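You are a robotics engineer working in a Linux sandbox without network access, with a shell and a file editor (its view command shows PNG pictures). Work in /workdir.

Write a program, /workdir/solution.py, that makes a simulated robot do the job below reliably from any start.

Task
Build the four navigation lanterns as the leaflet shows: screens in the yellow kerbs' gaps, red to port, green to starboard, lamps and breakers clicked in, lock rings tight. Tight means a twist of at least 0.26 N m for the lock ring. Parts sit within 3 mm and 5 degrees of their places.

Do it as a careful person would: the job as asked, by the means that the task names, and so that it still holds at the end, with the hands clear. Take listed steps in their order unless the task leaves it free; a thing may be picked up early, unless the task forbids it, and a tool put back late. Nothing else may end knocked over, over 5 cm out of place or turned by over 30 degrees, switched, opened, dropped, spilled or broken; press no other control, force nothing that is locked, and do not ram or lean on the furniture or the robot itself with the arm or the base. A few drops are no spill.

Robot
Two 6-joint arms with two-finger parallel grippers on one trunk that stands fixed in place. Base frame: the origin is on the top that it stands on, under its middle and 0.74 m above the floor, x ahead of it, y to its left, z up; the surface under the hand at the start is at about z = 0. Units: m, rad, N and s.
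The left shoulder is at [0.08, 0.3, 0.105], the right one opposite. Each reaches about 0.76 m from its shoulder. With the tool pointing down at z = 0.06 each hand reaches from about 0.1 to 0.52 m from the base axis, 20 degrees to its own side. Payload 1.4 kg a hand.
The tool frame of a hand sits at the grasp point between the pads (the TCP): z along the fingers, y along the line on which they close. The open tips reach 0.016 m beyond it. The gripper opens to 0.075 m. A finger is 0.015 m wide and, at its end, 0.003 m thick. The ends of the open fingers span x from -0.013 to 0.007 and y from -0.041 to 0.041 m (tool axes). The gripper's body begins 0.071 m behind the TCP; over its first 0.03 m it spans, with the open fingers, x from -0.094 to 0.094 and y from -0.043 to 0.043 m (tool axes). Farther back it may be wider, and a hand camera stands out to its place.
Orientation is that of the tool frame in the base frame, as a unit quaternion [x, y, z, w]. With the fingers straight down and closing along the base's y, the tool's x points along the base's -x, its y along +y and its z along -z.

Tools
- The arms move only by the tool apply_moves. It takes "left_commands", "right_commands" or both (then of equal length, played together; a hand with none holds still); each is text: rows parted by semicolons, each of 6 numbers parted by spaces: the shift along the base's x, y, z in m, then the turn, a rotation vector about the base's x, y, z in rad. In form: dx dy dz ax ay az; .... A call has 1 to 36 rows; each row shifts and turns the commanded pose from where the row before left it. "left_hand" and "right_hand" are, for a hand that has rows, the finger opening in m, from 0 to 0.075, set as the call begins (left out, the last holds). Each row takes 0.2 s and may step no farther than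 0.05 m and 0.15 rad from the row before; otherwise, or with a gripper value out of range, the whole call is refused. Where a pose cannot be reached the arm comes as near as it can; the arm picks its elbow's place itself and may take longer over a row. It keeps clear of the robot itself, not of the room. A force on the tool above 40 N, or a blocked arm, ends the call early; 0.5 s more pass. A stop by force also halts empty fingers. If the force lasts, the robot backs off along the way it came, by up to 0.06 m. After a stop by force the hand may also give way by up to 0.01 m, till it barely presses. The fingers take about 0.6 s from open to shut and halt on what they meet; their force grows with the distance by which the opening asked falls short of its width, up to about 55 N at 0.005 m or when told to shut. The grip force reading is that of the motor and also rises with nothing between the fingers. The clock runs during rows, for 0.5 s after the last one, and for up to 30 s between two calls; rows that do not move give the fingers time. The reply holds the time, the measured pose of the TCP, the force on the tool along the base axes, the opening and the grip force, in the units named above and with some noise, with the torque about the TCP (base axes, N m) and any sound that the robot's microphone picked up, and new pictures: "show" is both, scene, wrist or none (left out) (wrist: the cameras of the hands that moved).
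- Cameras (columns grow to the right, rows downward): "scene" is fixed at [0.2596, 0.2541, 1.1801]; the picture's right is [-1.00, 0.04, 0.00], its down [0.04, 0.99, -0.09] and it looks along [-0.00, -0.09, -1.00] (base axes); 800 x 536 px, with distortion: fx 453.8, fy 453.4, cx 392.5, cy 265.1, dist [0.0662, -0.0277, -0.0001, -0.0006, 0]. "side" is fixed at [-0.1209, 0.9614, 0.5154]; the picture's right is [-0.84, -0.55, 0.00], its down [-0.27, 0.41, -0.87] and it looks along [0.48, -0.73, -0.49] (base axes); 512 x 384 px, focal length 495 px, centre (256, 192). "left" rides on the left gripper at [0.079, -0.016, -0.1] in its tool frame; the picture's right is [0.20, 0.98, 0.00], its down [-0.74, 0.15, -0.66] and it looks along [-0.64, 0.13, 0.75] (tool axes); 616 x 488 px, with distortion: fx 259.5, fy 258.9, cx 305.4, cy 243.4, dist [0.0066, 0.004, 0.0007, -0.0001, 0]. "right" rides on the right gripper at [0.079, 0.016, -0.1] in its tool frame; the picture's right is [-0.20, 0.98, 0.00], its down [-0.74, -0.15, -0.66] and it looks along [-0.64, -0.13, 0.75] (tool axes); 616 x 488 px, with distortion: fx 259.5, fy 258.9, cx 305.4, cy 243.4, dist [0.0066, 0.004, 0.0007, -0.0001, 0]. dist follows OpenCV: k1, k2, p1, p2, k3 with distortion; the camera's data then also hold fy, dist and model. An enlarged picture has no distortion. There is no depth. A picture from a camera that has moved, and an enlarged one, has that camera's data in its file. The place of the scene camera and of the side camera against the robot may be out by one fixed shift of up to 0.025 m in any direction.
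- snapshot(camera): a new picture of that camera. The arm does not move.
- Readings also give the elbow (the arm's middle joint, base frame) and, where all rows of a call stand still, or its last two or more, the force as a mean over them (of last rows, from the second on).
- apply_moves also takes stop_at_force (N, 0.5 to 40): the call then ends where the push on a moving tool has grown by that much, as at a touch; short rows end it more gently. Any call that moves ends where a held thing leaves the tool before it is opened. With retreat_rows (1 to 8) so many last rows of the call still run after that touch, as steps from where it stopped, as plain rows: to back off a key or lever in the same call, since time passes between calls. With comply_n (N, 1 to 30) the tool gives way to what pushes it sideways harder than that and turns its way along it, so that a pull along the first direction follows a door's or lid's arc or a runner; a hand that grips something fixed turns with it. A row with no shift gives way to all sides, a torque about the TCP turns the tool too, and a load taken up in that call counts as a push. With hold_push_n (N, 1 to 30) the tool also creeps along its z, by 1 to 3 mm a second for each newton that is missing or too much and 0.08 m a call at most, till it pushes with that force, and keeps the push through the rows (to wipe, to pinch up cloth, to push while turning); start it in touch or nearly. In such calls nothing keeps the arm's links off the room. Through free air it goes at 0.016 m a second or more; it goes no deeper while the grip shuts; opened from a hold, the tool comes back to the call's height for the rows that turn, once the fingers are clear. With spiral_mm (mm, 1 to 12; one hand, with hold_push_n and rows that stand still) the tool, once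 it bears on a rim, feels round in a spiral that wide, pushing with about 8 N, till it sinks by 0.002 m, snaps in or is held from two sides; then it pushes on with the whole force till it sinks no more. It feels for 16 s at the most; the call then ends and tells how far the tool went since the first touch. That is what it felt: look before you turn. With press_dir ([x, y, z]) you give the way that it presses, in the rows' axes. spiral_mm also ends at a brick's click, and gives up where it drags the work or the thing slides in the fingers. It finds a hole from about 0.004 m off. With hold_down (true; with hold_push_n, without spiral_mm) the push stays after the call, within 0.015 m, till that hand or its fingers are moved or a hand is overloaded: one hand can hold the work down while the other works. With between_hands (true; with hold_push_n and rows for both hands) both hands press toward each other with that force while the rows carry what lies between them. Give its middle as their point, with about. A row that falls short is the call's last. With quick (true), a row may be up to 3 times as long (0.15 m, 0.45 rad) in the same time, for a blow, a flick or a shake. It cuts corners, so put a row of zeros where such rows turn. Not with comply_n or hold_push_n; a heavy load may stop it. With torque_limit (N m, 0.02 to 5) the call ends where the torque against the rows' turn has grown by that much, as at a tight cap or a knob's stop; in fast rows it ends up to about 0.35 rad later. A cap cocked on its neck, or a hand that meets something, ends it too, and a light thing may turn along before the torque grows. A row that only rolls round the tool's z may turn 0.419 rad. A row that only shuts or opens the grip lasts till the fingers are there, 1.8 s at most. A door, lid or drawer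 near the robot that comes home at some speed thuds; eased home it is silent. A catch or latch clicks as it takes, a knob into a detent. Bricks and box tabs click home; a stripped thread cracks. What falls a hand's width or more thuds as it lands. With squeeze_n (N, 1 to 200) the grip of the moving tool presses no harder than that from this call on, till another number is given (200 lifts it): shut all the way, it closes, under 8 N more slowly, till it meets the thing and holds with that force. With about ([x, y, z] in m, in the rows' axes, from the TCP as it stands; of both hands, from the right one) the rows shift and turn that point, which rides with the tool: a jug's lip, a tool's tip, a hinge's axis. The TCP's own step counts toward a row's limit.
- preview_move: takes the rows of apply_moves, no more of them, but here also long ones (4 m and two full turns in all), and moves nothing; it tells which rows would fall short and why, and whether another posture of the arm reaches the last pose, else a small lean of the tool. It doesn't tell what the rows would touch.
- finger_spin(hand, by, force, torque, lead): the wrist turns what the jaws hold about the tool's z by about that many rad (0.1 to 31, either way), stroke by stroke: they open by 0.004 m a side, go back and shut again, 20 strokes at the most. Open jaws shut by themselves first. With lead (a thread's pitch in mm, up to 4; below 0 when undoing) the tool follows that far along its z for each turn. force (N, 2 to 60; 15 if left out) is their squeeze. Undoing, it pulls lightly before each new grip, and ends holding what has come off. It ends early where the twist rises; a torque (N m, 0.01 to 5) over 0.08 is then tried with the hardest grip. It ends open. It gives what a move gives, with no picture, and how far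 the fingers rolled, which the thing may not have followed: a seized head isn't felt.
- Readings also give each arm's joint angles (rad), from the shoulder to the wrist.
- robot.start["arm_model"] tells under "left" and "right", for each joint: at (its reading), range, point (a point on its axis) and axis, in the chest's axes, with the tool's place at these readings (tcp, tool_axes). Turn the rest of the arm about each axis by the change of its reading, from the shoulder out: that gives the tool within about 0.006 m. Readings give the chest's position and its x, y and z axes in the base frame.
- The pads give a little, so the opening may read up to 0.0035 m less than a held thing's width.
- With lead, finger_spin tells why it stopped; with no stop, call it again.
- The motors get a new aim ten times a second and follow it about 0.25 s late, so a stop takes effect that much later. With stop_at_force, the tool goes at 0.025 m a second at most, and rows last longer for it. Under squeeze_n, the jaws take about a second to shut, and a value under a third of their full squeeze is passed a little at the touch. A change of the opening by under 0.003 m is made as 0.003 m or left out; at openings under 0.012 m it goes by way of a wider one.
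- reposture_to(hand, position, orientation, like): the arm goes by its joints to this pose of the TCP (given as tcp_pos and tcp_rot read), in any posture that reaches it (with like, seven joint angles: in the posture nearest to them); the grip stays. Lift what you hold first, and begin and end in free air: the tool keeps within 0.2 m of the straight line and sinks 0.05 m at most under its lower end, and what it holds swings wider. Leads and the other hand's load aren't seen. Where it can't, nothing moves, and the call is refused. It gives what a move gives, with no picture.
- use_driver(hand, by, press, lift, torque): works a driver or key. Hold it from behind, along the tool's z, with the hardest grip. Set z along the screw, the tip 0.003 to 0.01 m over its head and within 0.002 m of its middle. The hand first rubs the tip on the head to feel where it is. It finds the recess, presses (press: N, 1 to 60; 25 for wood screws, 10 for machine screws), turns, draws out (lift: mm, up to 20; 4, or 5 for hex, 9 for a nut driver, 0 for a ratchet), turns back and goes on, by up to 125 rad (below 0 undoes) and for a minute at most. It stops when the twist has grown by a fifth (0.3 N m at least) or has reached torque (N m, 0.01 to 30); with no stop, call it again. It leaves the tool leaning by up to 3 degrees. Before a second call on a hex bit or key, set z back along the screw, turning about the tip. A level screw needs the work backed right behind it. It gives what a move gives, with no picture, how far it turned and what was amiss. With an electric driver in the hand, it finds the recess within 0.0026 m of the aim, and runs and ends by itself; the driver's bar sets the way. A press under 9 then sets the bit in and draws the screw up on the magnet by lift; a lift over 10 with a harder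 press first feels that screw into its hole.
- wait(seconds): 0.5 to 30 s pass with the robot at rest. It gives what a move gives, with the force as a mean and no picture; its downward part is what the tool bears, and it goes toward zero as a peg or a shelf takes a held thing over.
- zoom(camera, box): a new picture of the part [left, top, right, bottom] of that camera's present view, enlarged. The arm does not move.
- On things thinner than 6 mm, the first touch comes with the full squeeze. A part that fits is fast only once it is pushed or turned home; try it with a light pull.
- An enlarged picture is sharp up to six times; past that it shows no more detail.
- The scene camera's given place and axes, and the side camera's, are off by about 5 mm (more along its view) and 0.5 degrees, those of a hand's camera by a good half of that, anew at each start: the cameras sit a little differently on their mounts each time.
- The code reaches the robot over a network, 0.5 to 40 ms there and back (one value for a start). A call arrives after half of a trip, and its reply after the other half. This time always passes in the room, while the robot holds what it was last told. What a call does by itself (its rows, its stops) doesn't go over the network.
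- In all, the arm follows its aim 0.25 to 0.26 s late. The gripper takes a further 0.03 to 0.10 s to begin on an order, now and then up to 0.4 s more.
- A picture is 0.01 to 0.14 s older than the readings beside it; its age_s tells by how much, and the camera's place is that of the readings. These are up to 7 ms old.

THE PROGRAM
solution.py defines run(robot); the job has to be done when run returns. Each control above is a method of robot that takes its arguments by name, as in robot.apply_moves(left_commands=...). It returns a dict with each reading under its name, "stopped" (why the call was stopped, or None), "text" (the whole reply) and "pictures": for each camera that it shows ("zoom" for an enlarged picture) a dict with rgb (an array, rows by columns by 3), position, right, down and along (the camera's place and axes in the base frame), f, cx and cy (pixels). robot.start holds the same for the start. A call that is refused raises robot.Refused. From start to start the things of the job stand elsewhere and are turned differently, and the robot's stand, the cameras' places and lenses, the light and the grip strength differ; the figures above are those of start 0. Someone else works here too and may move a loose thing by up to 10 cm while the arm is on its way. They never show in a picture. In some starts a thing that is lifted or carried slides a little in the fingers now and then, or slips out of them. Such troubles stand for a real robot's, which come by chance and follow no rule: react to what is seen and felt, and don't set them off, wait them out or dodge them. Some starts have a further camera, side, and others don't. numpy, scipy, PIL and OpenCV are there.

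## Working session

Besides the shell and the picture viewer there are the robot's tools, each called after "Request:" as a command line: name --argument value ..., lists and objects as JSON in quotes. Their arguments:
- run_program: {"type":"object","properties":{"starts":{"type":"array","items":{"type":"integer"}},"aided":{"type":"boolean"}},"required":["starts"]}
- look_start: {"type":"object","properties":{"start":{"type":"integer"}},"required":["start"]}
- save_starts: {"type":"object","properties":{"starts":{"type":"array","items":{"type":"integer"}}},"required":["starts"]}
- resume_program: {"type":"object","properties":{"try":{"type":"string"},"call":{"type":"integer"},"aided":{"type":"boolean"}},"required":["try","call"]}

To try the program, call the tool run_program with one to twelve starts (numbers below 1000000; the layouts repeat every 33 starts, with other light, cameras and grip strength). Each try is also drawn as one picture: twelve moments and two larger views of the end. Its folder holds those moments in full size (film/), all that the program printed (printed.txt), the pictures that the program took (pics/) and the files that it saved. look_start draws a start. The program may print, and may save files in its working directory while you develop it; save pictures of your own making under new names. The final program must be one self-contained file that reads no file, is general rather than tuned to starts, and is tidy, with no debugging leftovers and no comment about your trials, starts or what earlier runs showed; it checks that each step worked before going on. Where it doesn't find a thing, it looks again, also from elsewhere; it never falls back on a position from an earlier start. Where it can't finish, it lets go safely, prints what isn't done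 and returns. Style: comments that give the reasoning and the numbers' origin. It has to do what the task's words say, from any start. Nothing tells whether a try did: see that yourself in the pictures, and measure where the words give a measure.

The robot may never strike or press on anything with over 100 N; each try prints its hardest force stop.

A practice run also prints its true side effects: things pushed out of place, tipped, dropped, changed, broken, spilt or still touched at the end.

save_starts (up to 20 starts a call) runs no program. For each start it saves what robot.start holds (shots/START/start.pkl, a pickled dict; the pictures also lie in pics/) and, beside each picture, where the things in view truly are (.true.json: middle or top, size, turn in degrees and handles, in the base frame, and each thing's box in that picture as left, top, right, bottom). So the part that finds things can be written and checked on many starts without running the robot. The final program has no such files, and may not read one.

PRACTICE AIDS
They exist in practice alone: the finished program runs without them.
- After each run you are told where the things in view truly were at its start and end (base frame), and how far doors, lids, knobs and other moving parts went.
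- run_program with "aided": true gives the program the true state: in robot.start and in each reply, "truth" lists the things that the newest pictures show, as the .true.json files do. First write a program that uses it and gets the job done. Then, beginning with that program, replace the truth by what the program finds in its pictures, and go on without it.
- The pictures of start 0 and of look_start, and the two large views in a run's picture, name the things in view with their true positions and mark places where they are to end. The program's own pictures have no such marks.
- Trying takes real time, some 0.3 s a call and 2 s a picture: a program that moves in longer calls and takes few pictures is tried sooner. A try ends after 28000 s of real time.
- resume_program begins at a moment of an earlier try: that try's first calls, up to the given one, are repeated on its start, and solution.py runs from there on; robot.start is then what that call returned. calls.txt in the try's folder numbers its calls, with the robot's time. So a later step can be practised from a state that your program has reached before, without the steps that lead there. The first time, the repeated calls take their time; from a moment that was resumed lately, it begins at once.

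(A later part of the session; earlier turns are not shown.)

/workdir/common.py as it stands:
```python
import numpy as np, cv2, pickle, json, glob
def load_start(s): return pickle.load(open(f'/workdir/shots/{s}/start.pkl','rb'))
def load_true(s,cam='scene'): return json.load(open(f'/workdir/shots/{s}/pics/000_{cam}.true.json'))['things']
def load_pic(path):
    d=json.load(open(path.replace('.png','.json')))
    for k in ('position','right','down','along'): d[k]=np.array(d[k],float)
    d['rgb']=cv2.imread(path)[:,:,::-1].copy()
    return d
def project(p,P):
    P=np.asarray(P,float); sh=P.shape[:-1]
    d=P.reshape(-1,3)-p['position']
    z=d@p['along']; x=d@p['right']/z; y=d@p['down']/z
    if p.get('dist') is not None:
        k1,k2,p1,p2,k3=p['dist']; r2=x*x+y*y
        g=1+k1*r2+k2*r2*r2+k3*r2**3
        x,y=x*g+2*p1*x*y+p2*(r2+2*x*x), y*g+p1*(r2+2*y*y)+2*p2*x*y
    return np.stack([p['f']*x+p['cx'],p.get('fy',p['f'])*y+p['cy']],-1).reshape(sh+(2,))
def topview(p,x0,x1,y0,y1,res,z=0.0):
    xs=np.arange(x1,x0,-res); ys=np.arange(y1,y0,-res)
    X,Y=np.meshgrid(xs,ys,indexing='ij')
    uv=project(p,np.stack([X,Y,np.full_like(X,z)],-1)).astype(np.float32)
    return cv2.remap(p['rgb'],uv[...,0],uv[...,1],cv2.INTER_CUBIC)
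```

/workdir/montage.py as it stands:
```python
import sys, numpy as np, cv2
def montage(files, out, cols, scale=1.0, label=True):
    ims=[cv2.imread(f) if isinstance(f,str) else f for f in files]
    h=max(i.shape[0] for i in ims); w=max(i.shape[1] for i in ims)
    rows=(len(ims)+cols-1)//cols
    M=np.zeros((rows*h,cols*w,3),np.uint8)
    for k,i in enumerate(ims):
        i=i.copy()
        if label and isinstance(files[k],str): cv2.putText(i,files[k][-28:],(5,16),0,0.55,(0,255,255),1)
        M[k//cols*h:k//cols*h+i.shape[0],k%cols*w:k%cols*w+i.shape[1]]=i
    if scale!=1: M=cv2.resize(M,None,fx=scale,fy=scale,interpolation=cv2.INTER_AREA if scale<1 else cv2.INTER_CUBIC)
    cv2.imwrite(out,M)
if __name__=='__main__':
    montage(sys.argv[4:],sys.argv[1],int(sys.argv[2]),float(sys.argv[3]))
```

View /workdir/tmp/top0.png

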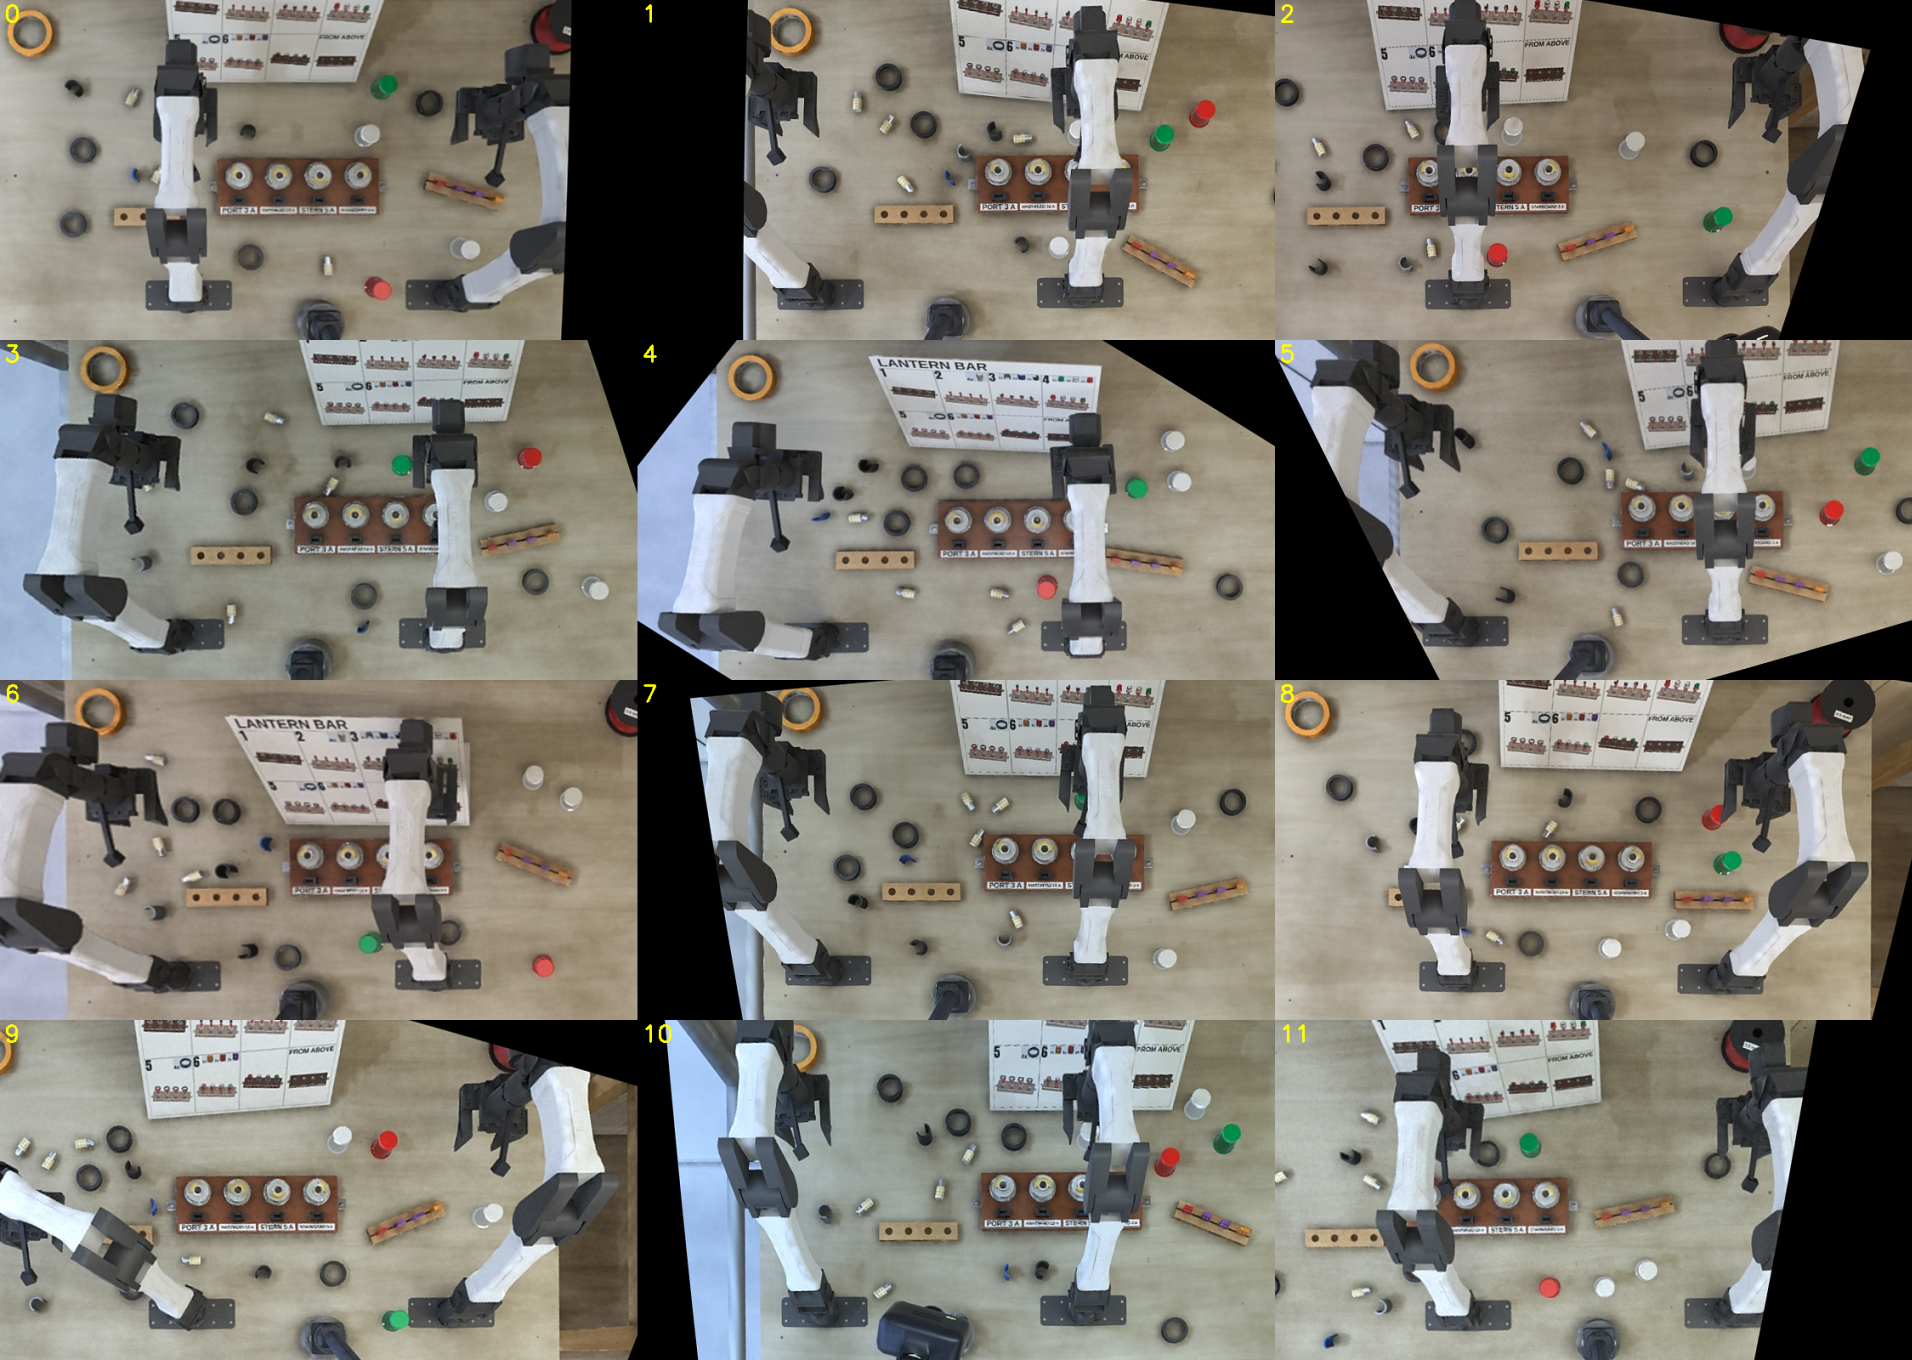

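View /workdir/tmp/top1.png

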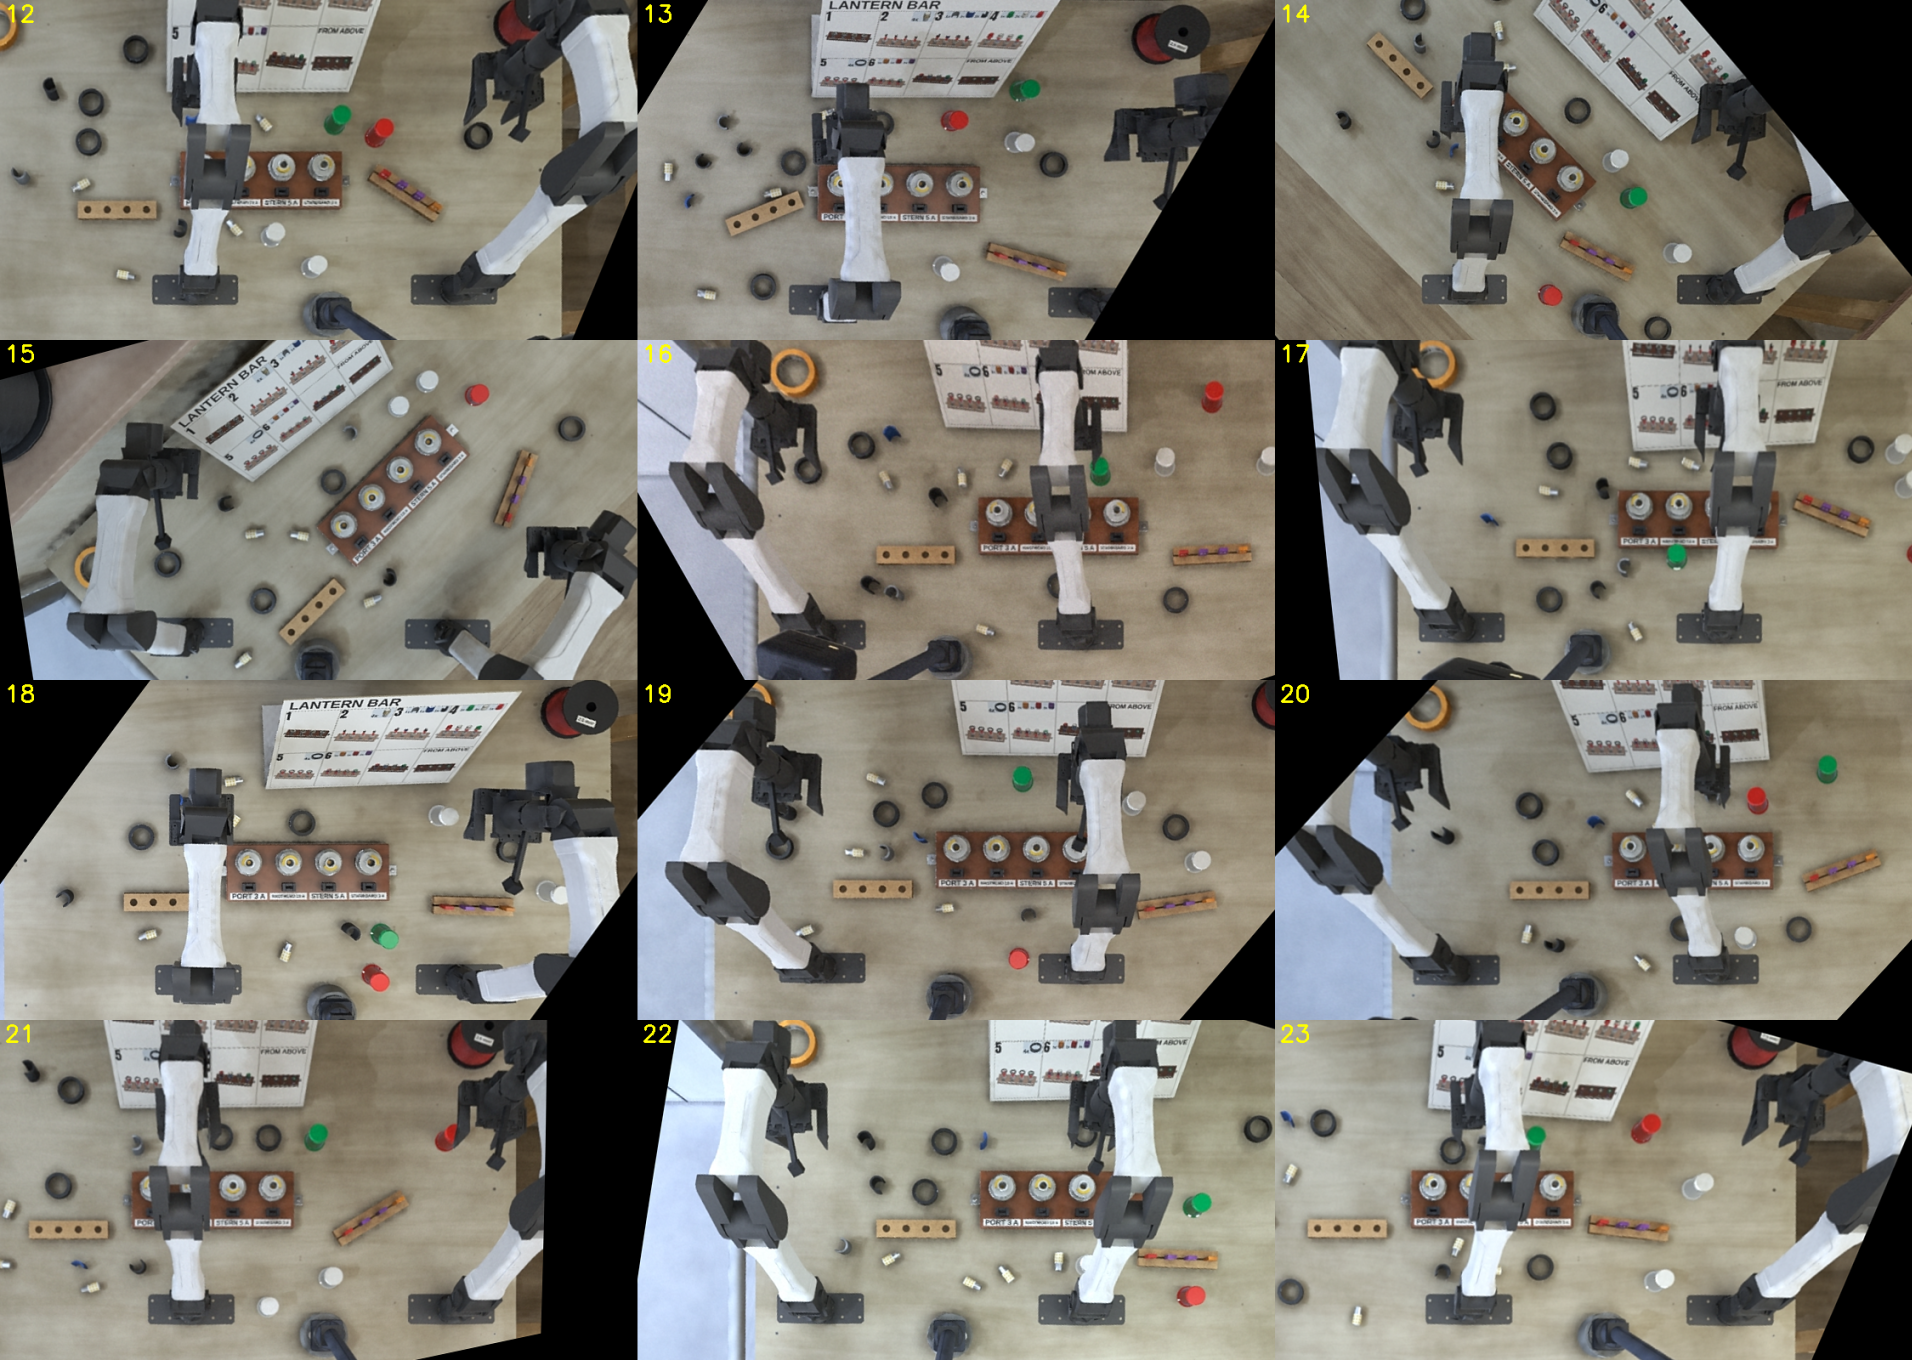

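View /workdir/tmp/top2.png

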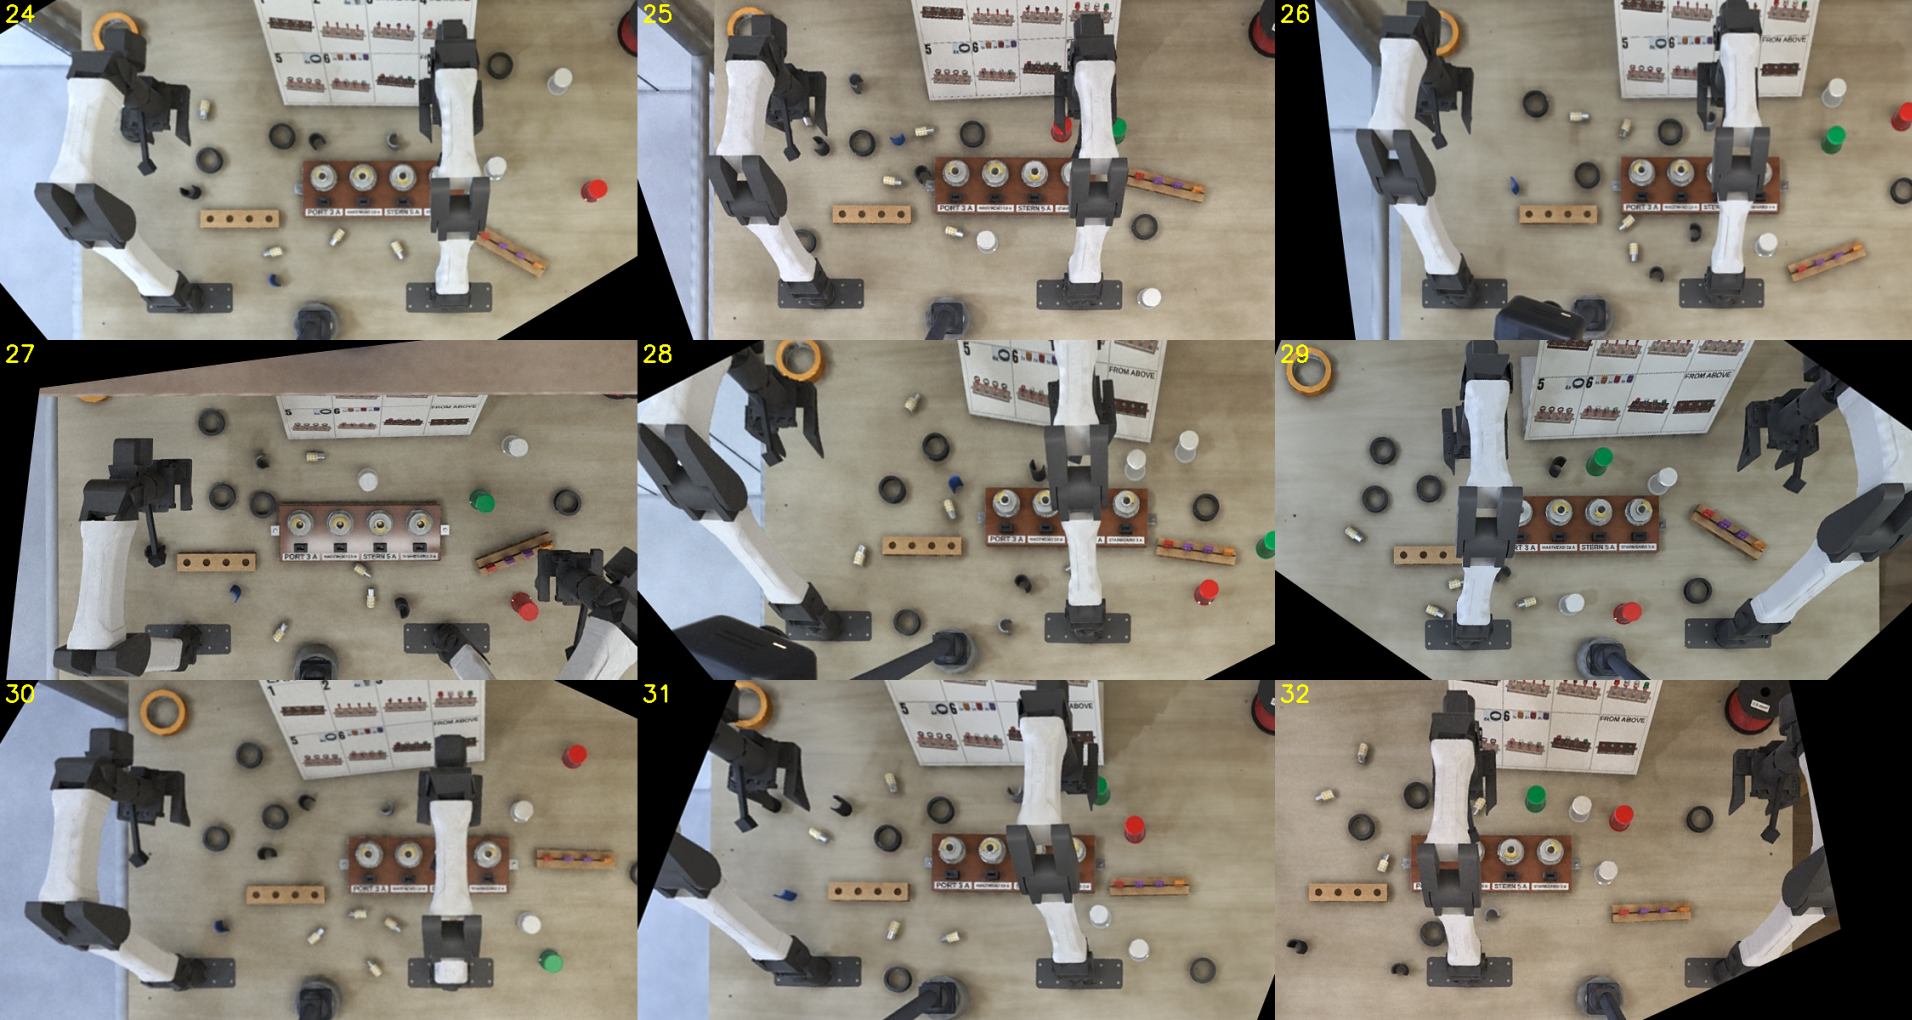

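```bash
cd /workdir; cat > solution.py <<'E'
import numpy as np
def rows(d,n): return ';'.join(' '.join(f'{v/n:.5f}' for v in d) for _ in range(n))
def run(robot):
    r=robot.apply_moves(left_commands=rows([-0.1,0.2,0.1,0,0,0],8),right_commands=rows([-0.1,-0.2,0.1,0,0,0],8),show='scene')
    print(r['text'])
    print([k for k in r])
    from numpy import array
    p=r['pictures']['scene']
    def uv(P):
        d=array(P)-p['position']; z=d@p['along']
        return p['f']*(d@p['right'])/z+p['cx'],p['f']*(d@p['down'])/z+p['cy']
    for P,w in [((0.6,0.0,0.08),130),((0.63,0.1,0.12),66),((0.63,-0.05,0.12),66),((0.56,0.1,0.05),66),((0.56,-0.05,0.05),66),((0.31,0.14,0.02),66),((0.31,-0.04,0.02),66),((0.3,-0.32,0.02),66),((0.25,0.4,0.02),66)]:
        u,v=uv(P)
        z=robot.zoom(camera='scene',box=[int(u-w),int(v-w*.67),int(u+w),int(v+w*.67)])
        q=z['pictures']['zoom']; print(q['rgb'].shape,{k:v for k,v in q.items() if k!='rgb'})
    print(z['text'])
    z=robot.zoom(camera='left',box=[200,150,400,350]);q=z['pictures']['zoom']; print(q['rgb'].shape,{k:v for k,v in q.items() if k!='rgb'})
    z=robot.zoom(camera='side',box=[70,30,270,200]);q=z['pictures']['zoom']; print(q['rgb'].shape,{k:v for k,v in q.items() if k!='rgb'})
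    print(robot.preview_move(left_commands='0.5 0 0 0 0 0')['text'])
    print(dir(robot))
E
```

```text
(no output)
```

Request:
run_program --starts '[0]' --aided true

```text
start 0: the program ran to its end; ended at 2 s after 13 calls; force stops 0; side effects: none; picture: runs/003_start0/film.png
truly, at the start (base frame, m): wide light screen middle [0.436, 0.162, 0.018], turned -22.0 degrees; red lantern lens middle [0.078, -0.13, 0.025], turned -29.0 degrees; narrow light screen middle [0.336, 0.421, 0.018], turned 101.0 degrees; clear lantern lens middle [0.168, -0.327, 0.025], turned -142.0 degrees; medium light screen middle [0.452, 0.262, 0.018], turned -5.0 degrees; clear lantern lens middle [0.426, -0.107, 0.025], turned 179.0 degrees; wide light screen middle [0.536, 0.557, 0.018], turned -36.0 degrees; green lantern lens middle [0.535, -0.146, 0.025], turned -108.0 degrees; lantern lamp middle [0.424, 0.316, 0.009], turned -1.0 degrees; lock ring middle [0.148, 0.157, 0.007], turned -25.0 degrees; three amp blade breaker middle [0.291, -0.354, 0.022], turned -107.0 degrees; lantern lamp middle [0.517, 0.427, 0.009], turned -28.0 degrees; lock ring middle [0.224, 0.564, 0.007], turned 78.0 degrees; ten amp blade breaker middle [0.317, -0.268, 0.022], turned -107.0 degrees; lantern lamp middle [0.34, 0.369, 0.009], turned -29.0 degrees; lock ring middle [0.395, 0.541, 0.007], turned 125.0 degrees
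truly, at the end (base frame, m): wide light screen middle [0.436, 0.162, 0.018], turned -22.0 degrees; red lantern lens middle [0.078, -0.13, 0.025], turned -29.0 degrees; narrow light screen middle [0.336, 0.421, 0.018], turned 101.0 degrees; clear lantern lens middle [0.168, -0.327, 0.025], turned -142.0 degrees; medium light screen middle [0.452, 0.262, 0.018], turned -5.0 degrees; clear lantern lens middle [0.426, -0.107, 0.025], turned 179.0 degrees; wide light screen middle [0.536, 0.557, 0.018], turned -36.0 degrees; green lantern lens middle [0.535, -0.146, 0.025], turned -108.0 degrees; lantern lamp middle [0.424, 0.316, 0.009], turned -1.0 degrees; lock ring middle [0.148, 0.157, 0.007], turned -25.0 degrees; three amp blade breaker middle [0.291, -0.354, 0.022], turned -107.0 degrees; lantern lamp middle [0.517, 0.427, 0.009], turned -28.0 degrees; lock ring middle [0.224, 0.564, 0.007], turned 78.0 degrees; ten amp blade breaker middle [0.317, -0.268, 0.022], turned -107.0 degrees; lantern lamp middle [0.34, 0.369, 0.009], turned -29.0 degrees; lock ring middle [0.395, 0.541, 0.007], turned 125.0 degrees
, -0.0942, -0.9955]), 'f': 2743.5, 'cx': 1133.9, 'cy': 356.7, 'age_s': 0.082}
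(538, 800, 3) {'position': array([0.2596, 0.2541, 1.1801]), 'right': array([-0.9993,  0.0364,  0.    ]), 'down': array([ 0.0363,  0.9949, -0.0943]), 'along': array([-0.0034, -0.0942, -0.9955]), 'f': 2778.2, 'cx': 1148.5, 'cy': 713.8, 'age_s': 0.089}
(538, 800, 3) {'position': array([0.2596, 0.2541, 1.1801]), 'right': array([-0.9993,  0.0364,  0.    ]), 'down': array([ 0.0363,  0.9949, -0.0943]), 'along': array([-0.0034, -0.0942, -0.9955]), 'f': 2741.0, 'cx': 529.0, 'cy': 278.3, 'age_s': 0.072}
(538, 800, 3) {'position': array([0.2596, 0.2541, 1.1801]), 'right': array([-0.9993,  0.0364,  0.    ]), 'down': array([ 0.0363,  0.9949, -0.0943]), 'along': array([-0.0034, -0.0942, -0.9955]), 'f': 2757.0, 'cx': 542.1, 'cy': 693.0, 'age_s': 0.088}
(538, 800, 3) {'position': array([0.2596, 0.2541, 1.1801]), 'right': array([-0.9993,  0.0364,  0.    ]), 'down': array([ 0.0363,  0.9949, -0.0943]), 'along': array([-0.0034, -0.0942, -0.9955]), 'f': 2770.3, 'cx': 541.8, 'cy': 1314.2, 'age_s': 0.072}
(538, 800, 3) {'position': array([0.2596, 0.2541, 1.1801]), 'right': array([-0.9993,  0.0364,  0.    ]), 'down': array([ 0.0363,  0.9949, -0.0943]), 'along': array([-0.0034, -0.0942, -0.9955]), 'f': 2757.0, 'cx': 366.6, 'cy': -338.7, 'age_s': 0.078}
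6.08 times; it has an f, cx and cy of its own
(488, 616, 3) {'position': array([0.2745, 0.3808, 0.2558]), 'right': array([-2.017e-01,  9.795e-01,  2.000e-04]), 'down': array([0.7477, 0.1538, 0.646 ]), 'along': array([ 0.6327,  0.1305, -0.7634]), 'f': 632.0, 'cx': 321.0, 'cy': 227.9, 'age_s': 0.097}
(384, 512, 3) {'position': array([-0.1209,  0.9614,  0.5154]), 'right': array([-0.836 , -0.5488,  0.    ]), 'down': array([-0.2665,  0.4059, -0.8742]), 'along': array([ 0.4798, -0.7308, -0.4855]), 'f': 1118.8, 'cx': 450.3, 'cy': 365.9, 'age_s': 0.077}
left hand would fall short: row 1 (row 1: joint 4 at its end (1 is at the shoulder); short by 0.486 m and 0.0 rad; no clear posture reaches the last pose from here)
['Refused', '__class__', '__delattr__', '__dict__', '__dir__', '__doc__', '__eq__', '__firstlineno__', '__format__', '__ge__', '__getattr__', '__getattribute__', '__getstate__', '__gt__', '__hash__', '__init__', '__init_subclass__', '__le__', '__lt__', '__module__', '__ne__', '__new__', '__reduce__', '__reduce_ex__', '__repr__', '__setattr__', '__sizeof__', '__static_attributes__', '__str__', '__subclasshook__', '__weakref__', '_answer', '_n', 'start']
```

```bash
cd /workdir; ls runs/003_start0 runs/003_start0/pics; head -30 runs/003_start0/printed.txt; cat runs/003_start0/calls.txt
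```

```text
runs/003_start0:
calls.txt
film
film.png
pics
printed.txt
solution.py

runs/003_start0/pics:
000_left.json
000_left.png
000_right.json
000_right.png
000_scene.json
000_scene.png
000_side.json
000_side.png
001_scene.json
001_scene.png
002_zoom.json
002_zoom.png
003_zoom.json
003_zoom.png
004_zoom.json
004_zoom.png
005_zoom.json
005_zoom.png
006_zoom.json
006_zoom.png
007_zoom.json
007_zoom.png
008_zoom.json
008_zoom.png
009_zoom.json
009_zoom.png
010_zoom.json
010_zoom.png
011_zoom.json
011_zoom.png
012_zoom.json
012_zoom.png
clock: 1.4
left_tcp_pos: [0.3518, 0.3973, 0.1546]
left_tcp_rot: [0.0, 1.0, -0.002, -0.007]
left_ft_force: [-3.5, -2.1, -3.0]
left_moment: [0.01, -0.13, 0.1]
left_gripper_width: 0.0749
left_finger_force: 0.0
left_joint angles: [-0.281, 0.323, 0.0, 1.333, 1.499, 1.573, -0.281]
left_elbow: [0.16, 0.3291, 0.3549]
right_tcp_pos: [0.356, -0.38, 0.1564]
right_tcp_rot: [0.002, 1.0, 0.003, -0.018]
right_ft_force: [2.2, 0.2, 0.4]
right_moment: [0.01, -0.03, -0.05]
right_gripper_width: 0.0749
right_finger_force: 0.1
right_joint angles: [-0.23, 0.344, 0.0, 1.304, 1.531, 1.573, -0.227]
right_elbow: [0.1661, -0.325, 0.3538]
right hand out of reach, approached as far as the arm can: row 4 (row 4: joint 4 at its end (1 is at the shoulder); short by 0.022 m and 0.0 rad)
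left joints allow a turn about the tool's z of: [1.745, -2.443]
right joints allow a turn about the tool's z of: [2.443, -1.92]
chest position: [-0.0001, -0.0001, 0.1047]
chest axes: [[1.0, 0.0, 0.0], [0.0, 1.0, 0.0], [0.0, 0.0, 1.0]]
['stopped', 'text', 'clock', 'left_tcp_pos', 'left_tcp_rot', 'left_ft_force', 'left_moment', 'left_gripper_width', 'left_finger_force', 'left_joint angles', 'left_elbow', 'right_tcp_pos', 'right_tcp_rot', 'right_ft_force', 'right_moment', 'right_gripper_width', 'right_finger_force', 'right_joint angles', 'right_elbow', 'right hand out of reach, approached as far as the arm can', "left joints allow a turn about the tool's z of", "right joints allow a turn about the tool's z of", 'chest position', 'chest axes', 'truth', 'pictures']
(538, 800, 3) {'position': array([0.2596, 0.2541, 1.1801]), 'right': array([-0.9993,  0.0364,  0.    ]), 'down': array([ 0.0363,  0.9949, -0.0943]), 'along': array([-0.0034, -0.0942, -0.9955]), 'f': 1408.2, 'cx': 833.3, 'cy': 441.5, 'age_s': 0.065}
(538, 800, 3) {'position': array([0.2596, 0.2541, 1.1801]), 'right': array([-0.9993,  0.0364,  0.    ]), 'down': array([ 0.0363,  0.9949, -0.0943]), 'along': array([-0.0034, -0.0942, -0.9955]), 'f': 2750.9, 'cx': 1361.1, 'cy': 374.9, 'age_s': 0.092}
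(538, 800, 3) {'position': array([0.2596, 0.2541, 1.1801]), 'right': array([-0.9993,  0.0364,  0.    ]), 'down': array([ 0.0363,  0.9949, -0.0943]), 'along': array([-0.0034, -0.0942, -0.9955]), 'f': 2750.9, 'cx': 1360.1, 'cy': 747.2, 'age_s': 0.075}
(538, 800, 3) {'position': array([0.2596, 0.2541, 1.1801]), 'right': array([-0.9993,  0.0364,  0.    ]), 'down': array([ 0.0363,  0.9949, -0.0943]), 'along': array([-0.0034, -0.0942, -0.9955]), 'f': 2743.5, 'cx': 1133.9, 'cy': 356.7, 'age_s': 0.082}
(538, 800, 3) {'position': array([0.2596, 0.2541, 1.1801]), 'right': array([-0.9993,  0.0364,  0.    ]), 'down': array([ 0.0363,  0.9949, -0.0943]), 'along': array([-0.0034, -0.0942, -0.9955]), 'f': 2778.2, 'cx': 1148.5, 'cy': 713.8, 'age_s': 0.089}
(538, 800, 3) {'position': array([0.2596, 0.2541, 1.1801]), 'right': array([-0.9993,  0.0364,  0.    ]), 'down': array([ 0.0363,  0.9949, -0.0943]), 'along': array([-0.0034, -0.0942, -0.9955]), 'f': 2741.0, 'cx': 529.0, 'cy': 278.3, 'age_s': 0.072}
(538, 800, 3) {'position': array([0.2596, 0.2541, 1.1801]), 'right': array([-0.9993,  0.0364,  0.    ]), 'down': array([ 0.0363,  0.9949, -0.0943]), 'along': array([-0.0034, -0.0942, -0.9955]), 'f': 2757.0, 'cx': 542.1, 'cy': 693.0, 'age_s': 0.088}
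1 1.4 s apply_moves
2 1.4 s zoom
3 1.5 s zoom
4 1.5 s zoom
5 1.6 s zoom
6 1.6 s zoom
7 1.6 s zoom
8 1.7 s zoom
9 1.8 s zoom
10 1.8 s zoom
11 1.8 s zoom
12 1.9 s zoom
13 1.9 s preview_move
```

```bash
cd /workdir; python3 - <<'E'
import cv2
from montage import montage
P='runs/003_start0/pics/'
R=lambda n: cv2.rotate(cv2.imread(P+n+'_zoom.png'),cv2.ROTATE_90_CLOCKWISE)
montage([R('003'),R('004'),R('005'),R('006')],'tmp/a.png',2)
montage([R('007'),R('008'),R('009'),R('010')],'tmp/b.png',2)
E
```

```text
(no output)
```

View /workdir/tmp/a.png

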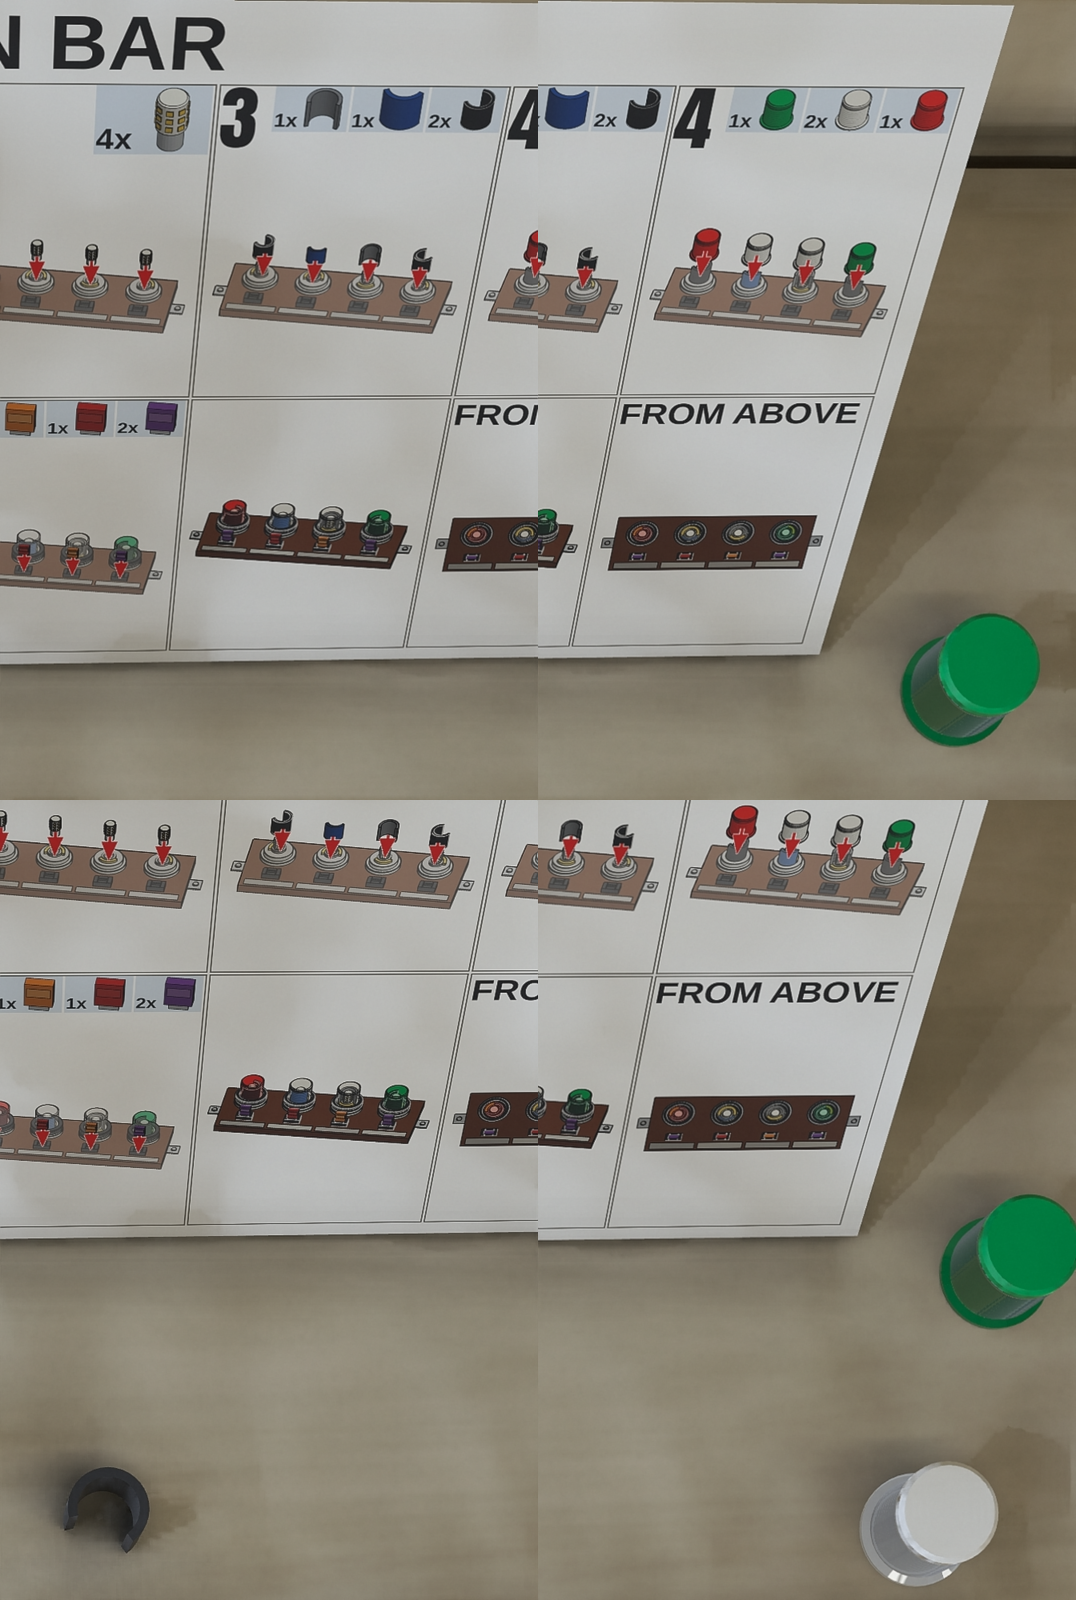

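View /workdir/tmp/b.png

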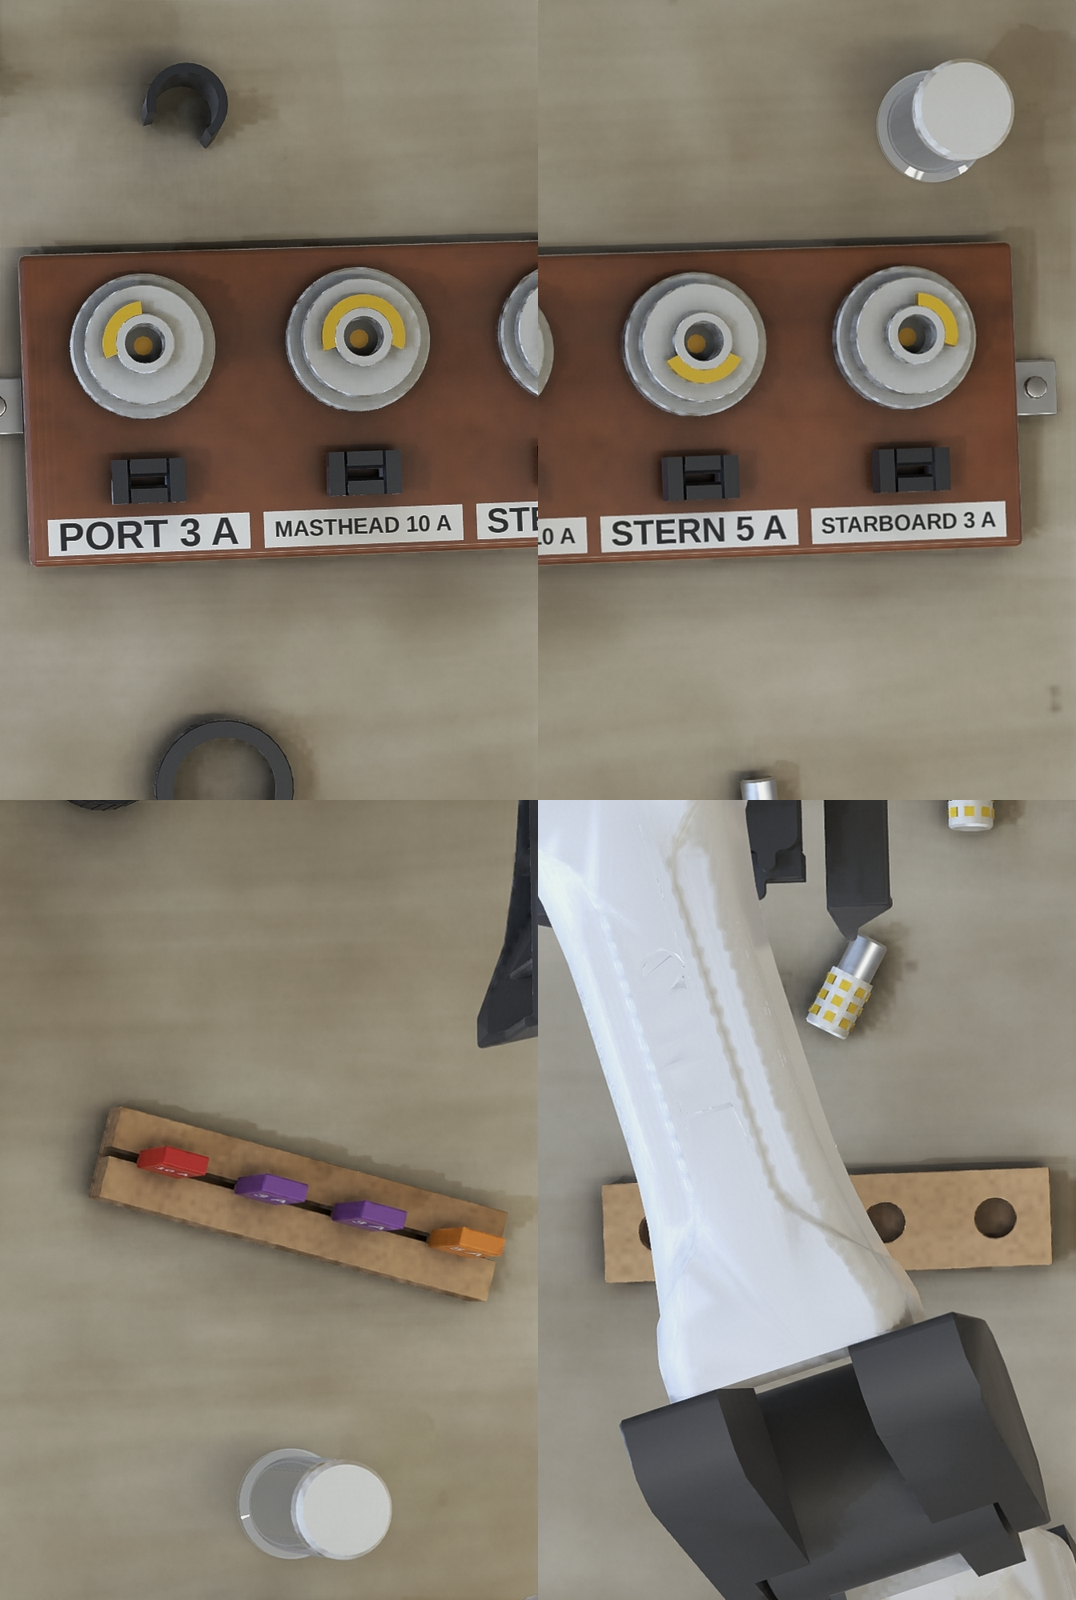

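```bash
cd /workdir; python3 - <<'E'
from common import *
import collections
S=collections.defaultdict(list)
keys=set()
for s in range(33):
    seen={}
    for cam in ('scene','left','right','side'):
        for t in load_true(s,cam):
            keys|=set(t)
            seen[(t['name'],tuple(t['centre']))]=t
    for (n,c),t in seen.items(): S[n].append((s,t))
    print(s,len(seen),end='; ')
print(keys)
for n,L in S.items():
    C=np.array([t['centre'] for s,t in L])
    print(n,len(L),collections.Counter((tuple(t['size']),t['tilt'],tuple(t['foot_top_z'])) for s,t in L))
    print('   x',C[:,0].min(),C[:,0].max(),'y',C[:,1].min(),C[:,1].max())
    dl=np.hypot(C[:,0]-.06,C[:,1]-.3); dr=np.hypot(C[:,0]-.06,C[:,1]+.3)
    print('   dist left',np.round(np.percentile(dl,[0,5,50,95,100]),2),'right',np.round(np.percentile(dr,[0,5,50,95,100]),2),'min',np.round(np.percentile(np.minimum(dl,dr),[0,5,50,95,100]),2))
E
```

```text
0 16; 1 16; 2 16; 3 16; 4 16; 5 16; 6 16; 7 16; 8 16; 9 16; 10 16; 11 16; 12 16; 13 16; 14 16; 15 16; 16 16; 17 16; 18 16; 19 16; 20 16; 21 16; 22 16; 23 16; 24 16; 25 16; 26 16; 27 16; 28 16; 29 16; 30 16; 31 16; 32 16; {'foot_top_z', 'name', 'centre', 'box', 'size', 'tilt', 'yaw'}
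wide light screen 66 Counter({((0.026, 0.034, 0.036), 0, (0.0, 0.036)): 66})
   x 0.066 0.601 y -0.239 0.768
   dist left [0.1  0.15 0.4  0.55 0.65] right [0.13 0.16 0.58 0.99 1.1 ] min [0.1  0.14 0.35 0.5  0.65]
red lantern lens 33 Counter({((0.048, 0.048, 0.05), 0, (0.0, 0.05)): 33})
   x 0.048 0.617 y -0.774 0.232
   dist left [0.11 0.2  0.78 1.08 1.11] right [0.15 0.16 0.4  0.58 0.62] min [0.11 0.15 0.38 0.58 0.62]
narrow light screen 33 Counter({((0.012, 0.031, 0.036), 0, (0.0, 0.036)): 33})
   x -0.066 0.52 y -0.121 0.794
   dist left [0.11 0.15 0.38 0.56 0.6 ] right [0.18 0.32 0.58 1.1  1.13] min [0.11 0.15 0.33 0.56 0.6 ]
clear lantern lens 66 Counter({((0.048, 0.048, 0.05), 0, (0.0, 0.05)): 66})
   x 0.051 0.648 y -0.733 0.195
   dist left [0.18 0.27 0.71 0.99 1.11] right [0.1  0.12 0.38 0.57 0.62] min [0.1  0.12 0.37 0.55 0.59]
medium light screen 33 Counter({((0.023, 0.034, 0.036), 0, (0.0, 0.036)): 33})
   x 0.058 0.627 y -0.3 0.701
   dist left [0.14 0.15 0.41 0.65 0.72] right [0.19 0.24 0.63 0.95 1.03] min [0.14 0.15 0.38 0.51 0.58]
green lantern lens 33 Counter({((0.048, 0.048, 0.05), 0, (0.0, 0.05)): 33})
   x 0.041 0.779 y -0.71 0.159
   dist left [0.4  0.42 0.66 1.   1.03] right [0.14 0.17 0.4  0.6  0.72] min [0.14 0.17 0.4  0.52 0.72]
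lantern lamp 99 Counter({((0.018, 0.018, 0.042), 90, (0.0, 0.018)): 98, ((0.018, 0.018, 0.042), 90, (-0.003, 0.021)): 1})
   x 0.0 0.661 y -0.265 0.79
   dist left [0.09 0.14 0.38 0.57 0.61] right [0.14 0.18 0.53 1.02 1.13] min [0.09 0.14 0.32 0.53 0.61]
lock ring 99 Counter({((0.058, 0.058, 0.014), 0, (0.0, 0.014)): 99})
   x 0.042 0.765 y -0.303 0.766
   dist left [0.12 0.17 0.41 0.6  0.72] right [0.12 0.39 0.64 0.99 1.12] min [0.12 0.16 0.4  0.55 0.71]
three amp blade breaker 33 Counter({((0.02, 0.008, 0.034), 0, (0.005, 0.039)): 33})
   x 0.119 0.422 y -0.627 -0.022
   dist left [0.34 0.39 0.81 0.94 0.95] right [0.16 0.18 0.28 0.39 0.41] min [0.16 0.18 0.28 0.39 0.41]
ten amp blade breaker 33 Counter({((0.02, 0.008, 0.034), 0, (0.005, 0.039)): 33})
   x 0.11 0.348 y -0.537 0.064
   dist left [0.26 0.32 0.72 0.86 0.86] right [0.15 0.16 0.27 0.36 0.38] min [0.15 0.16 0.26 0.35 0.36]
```

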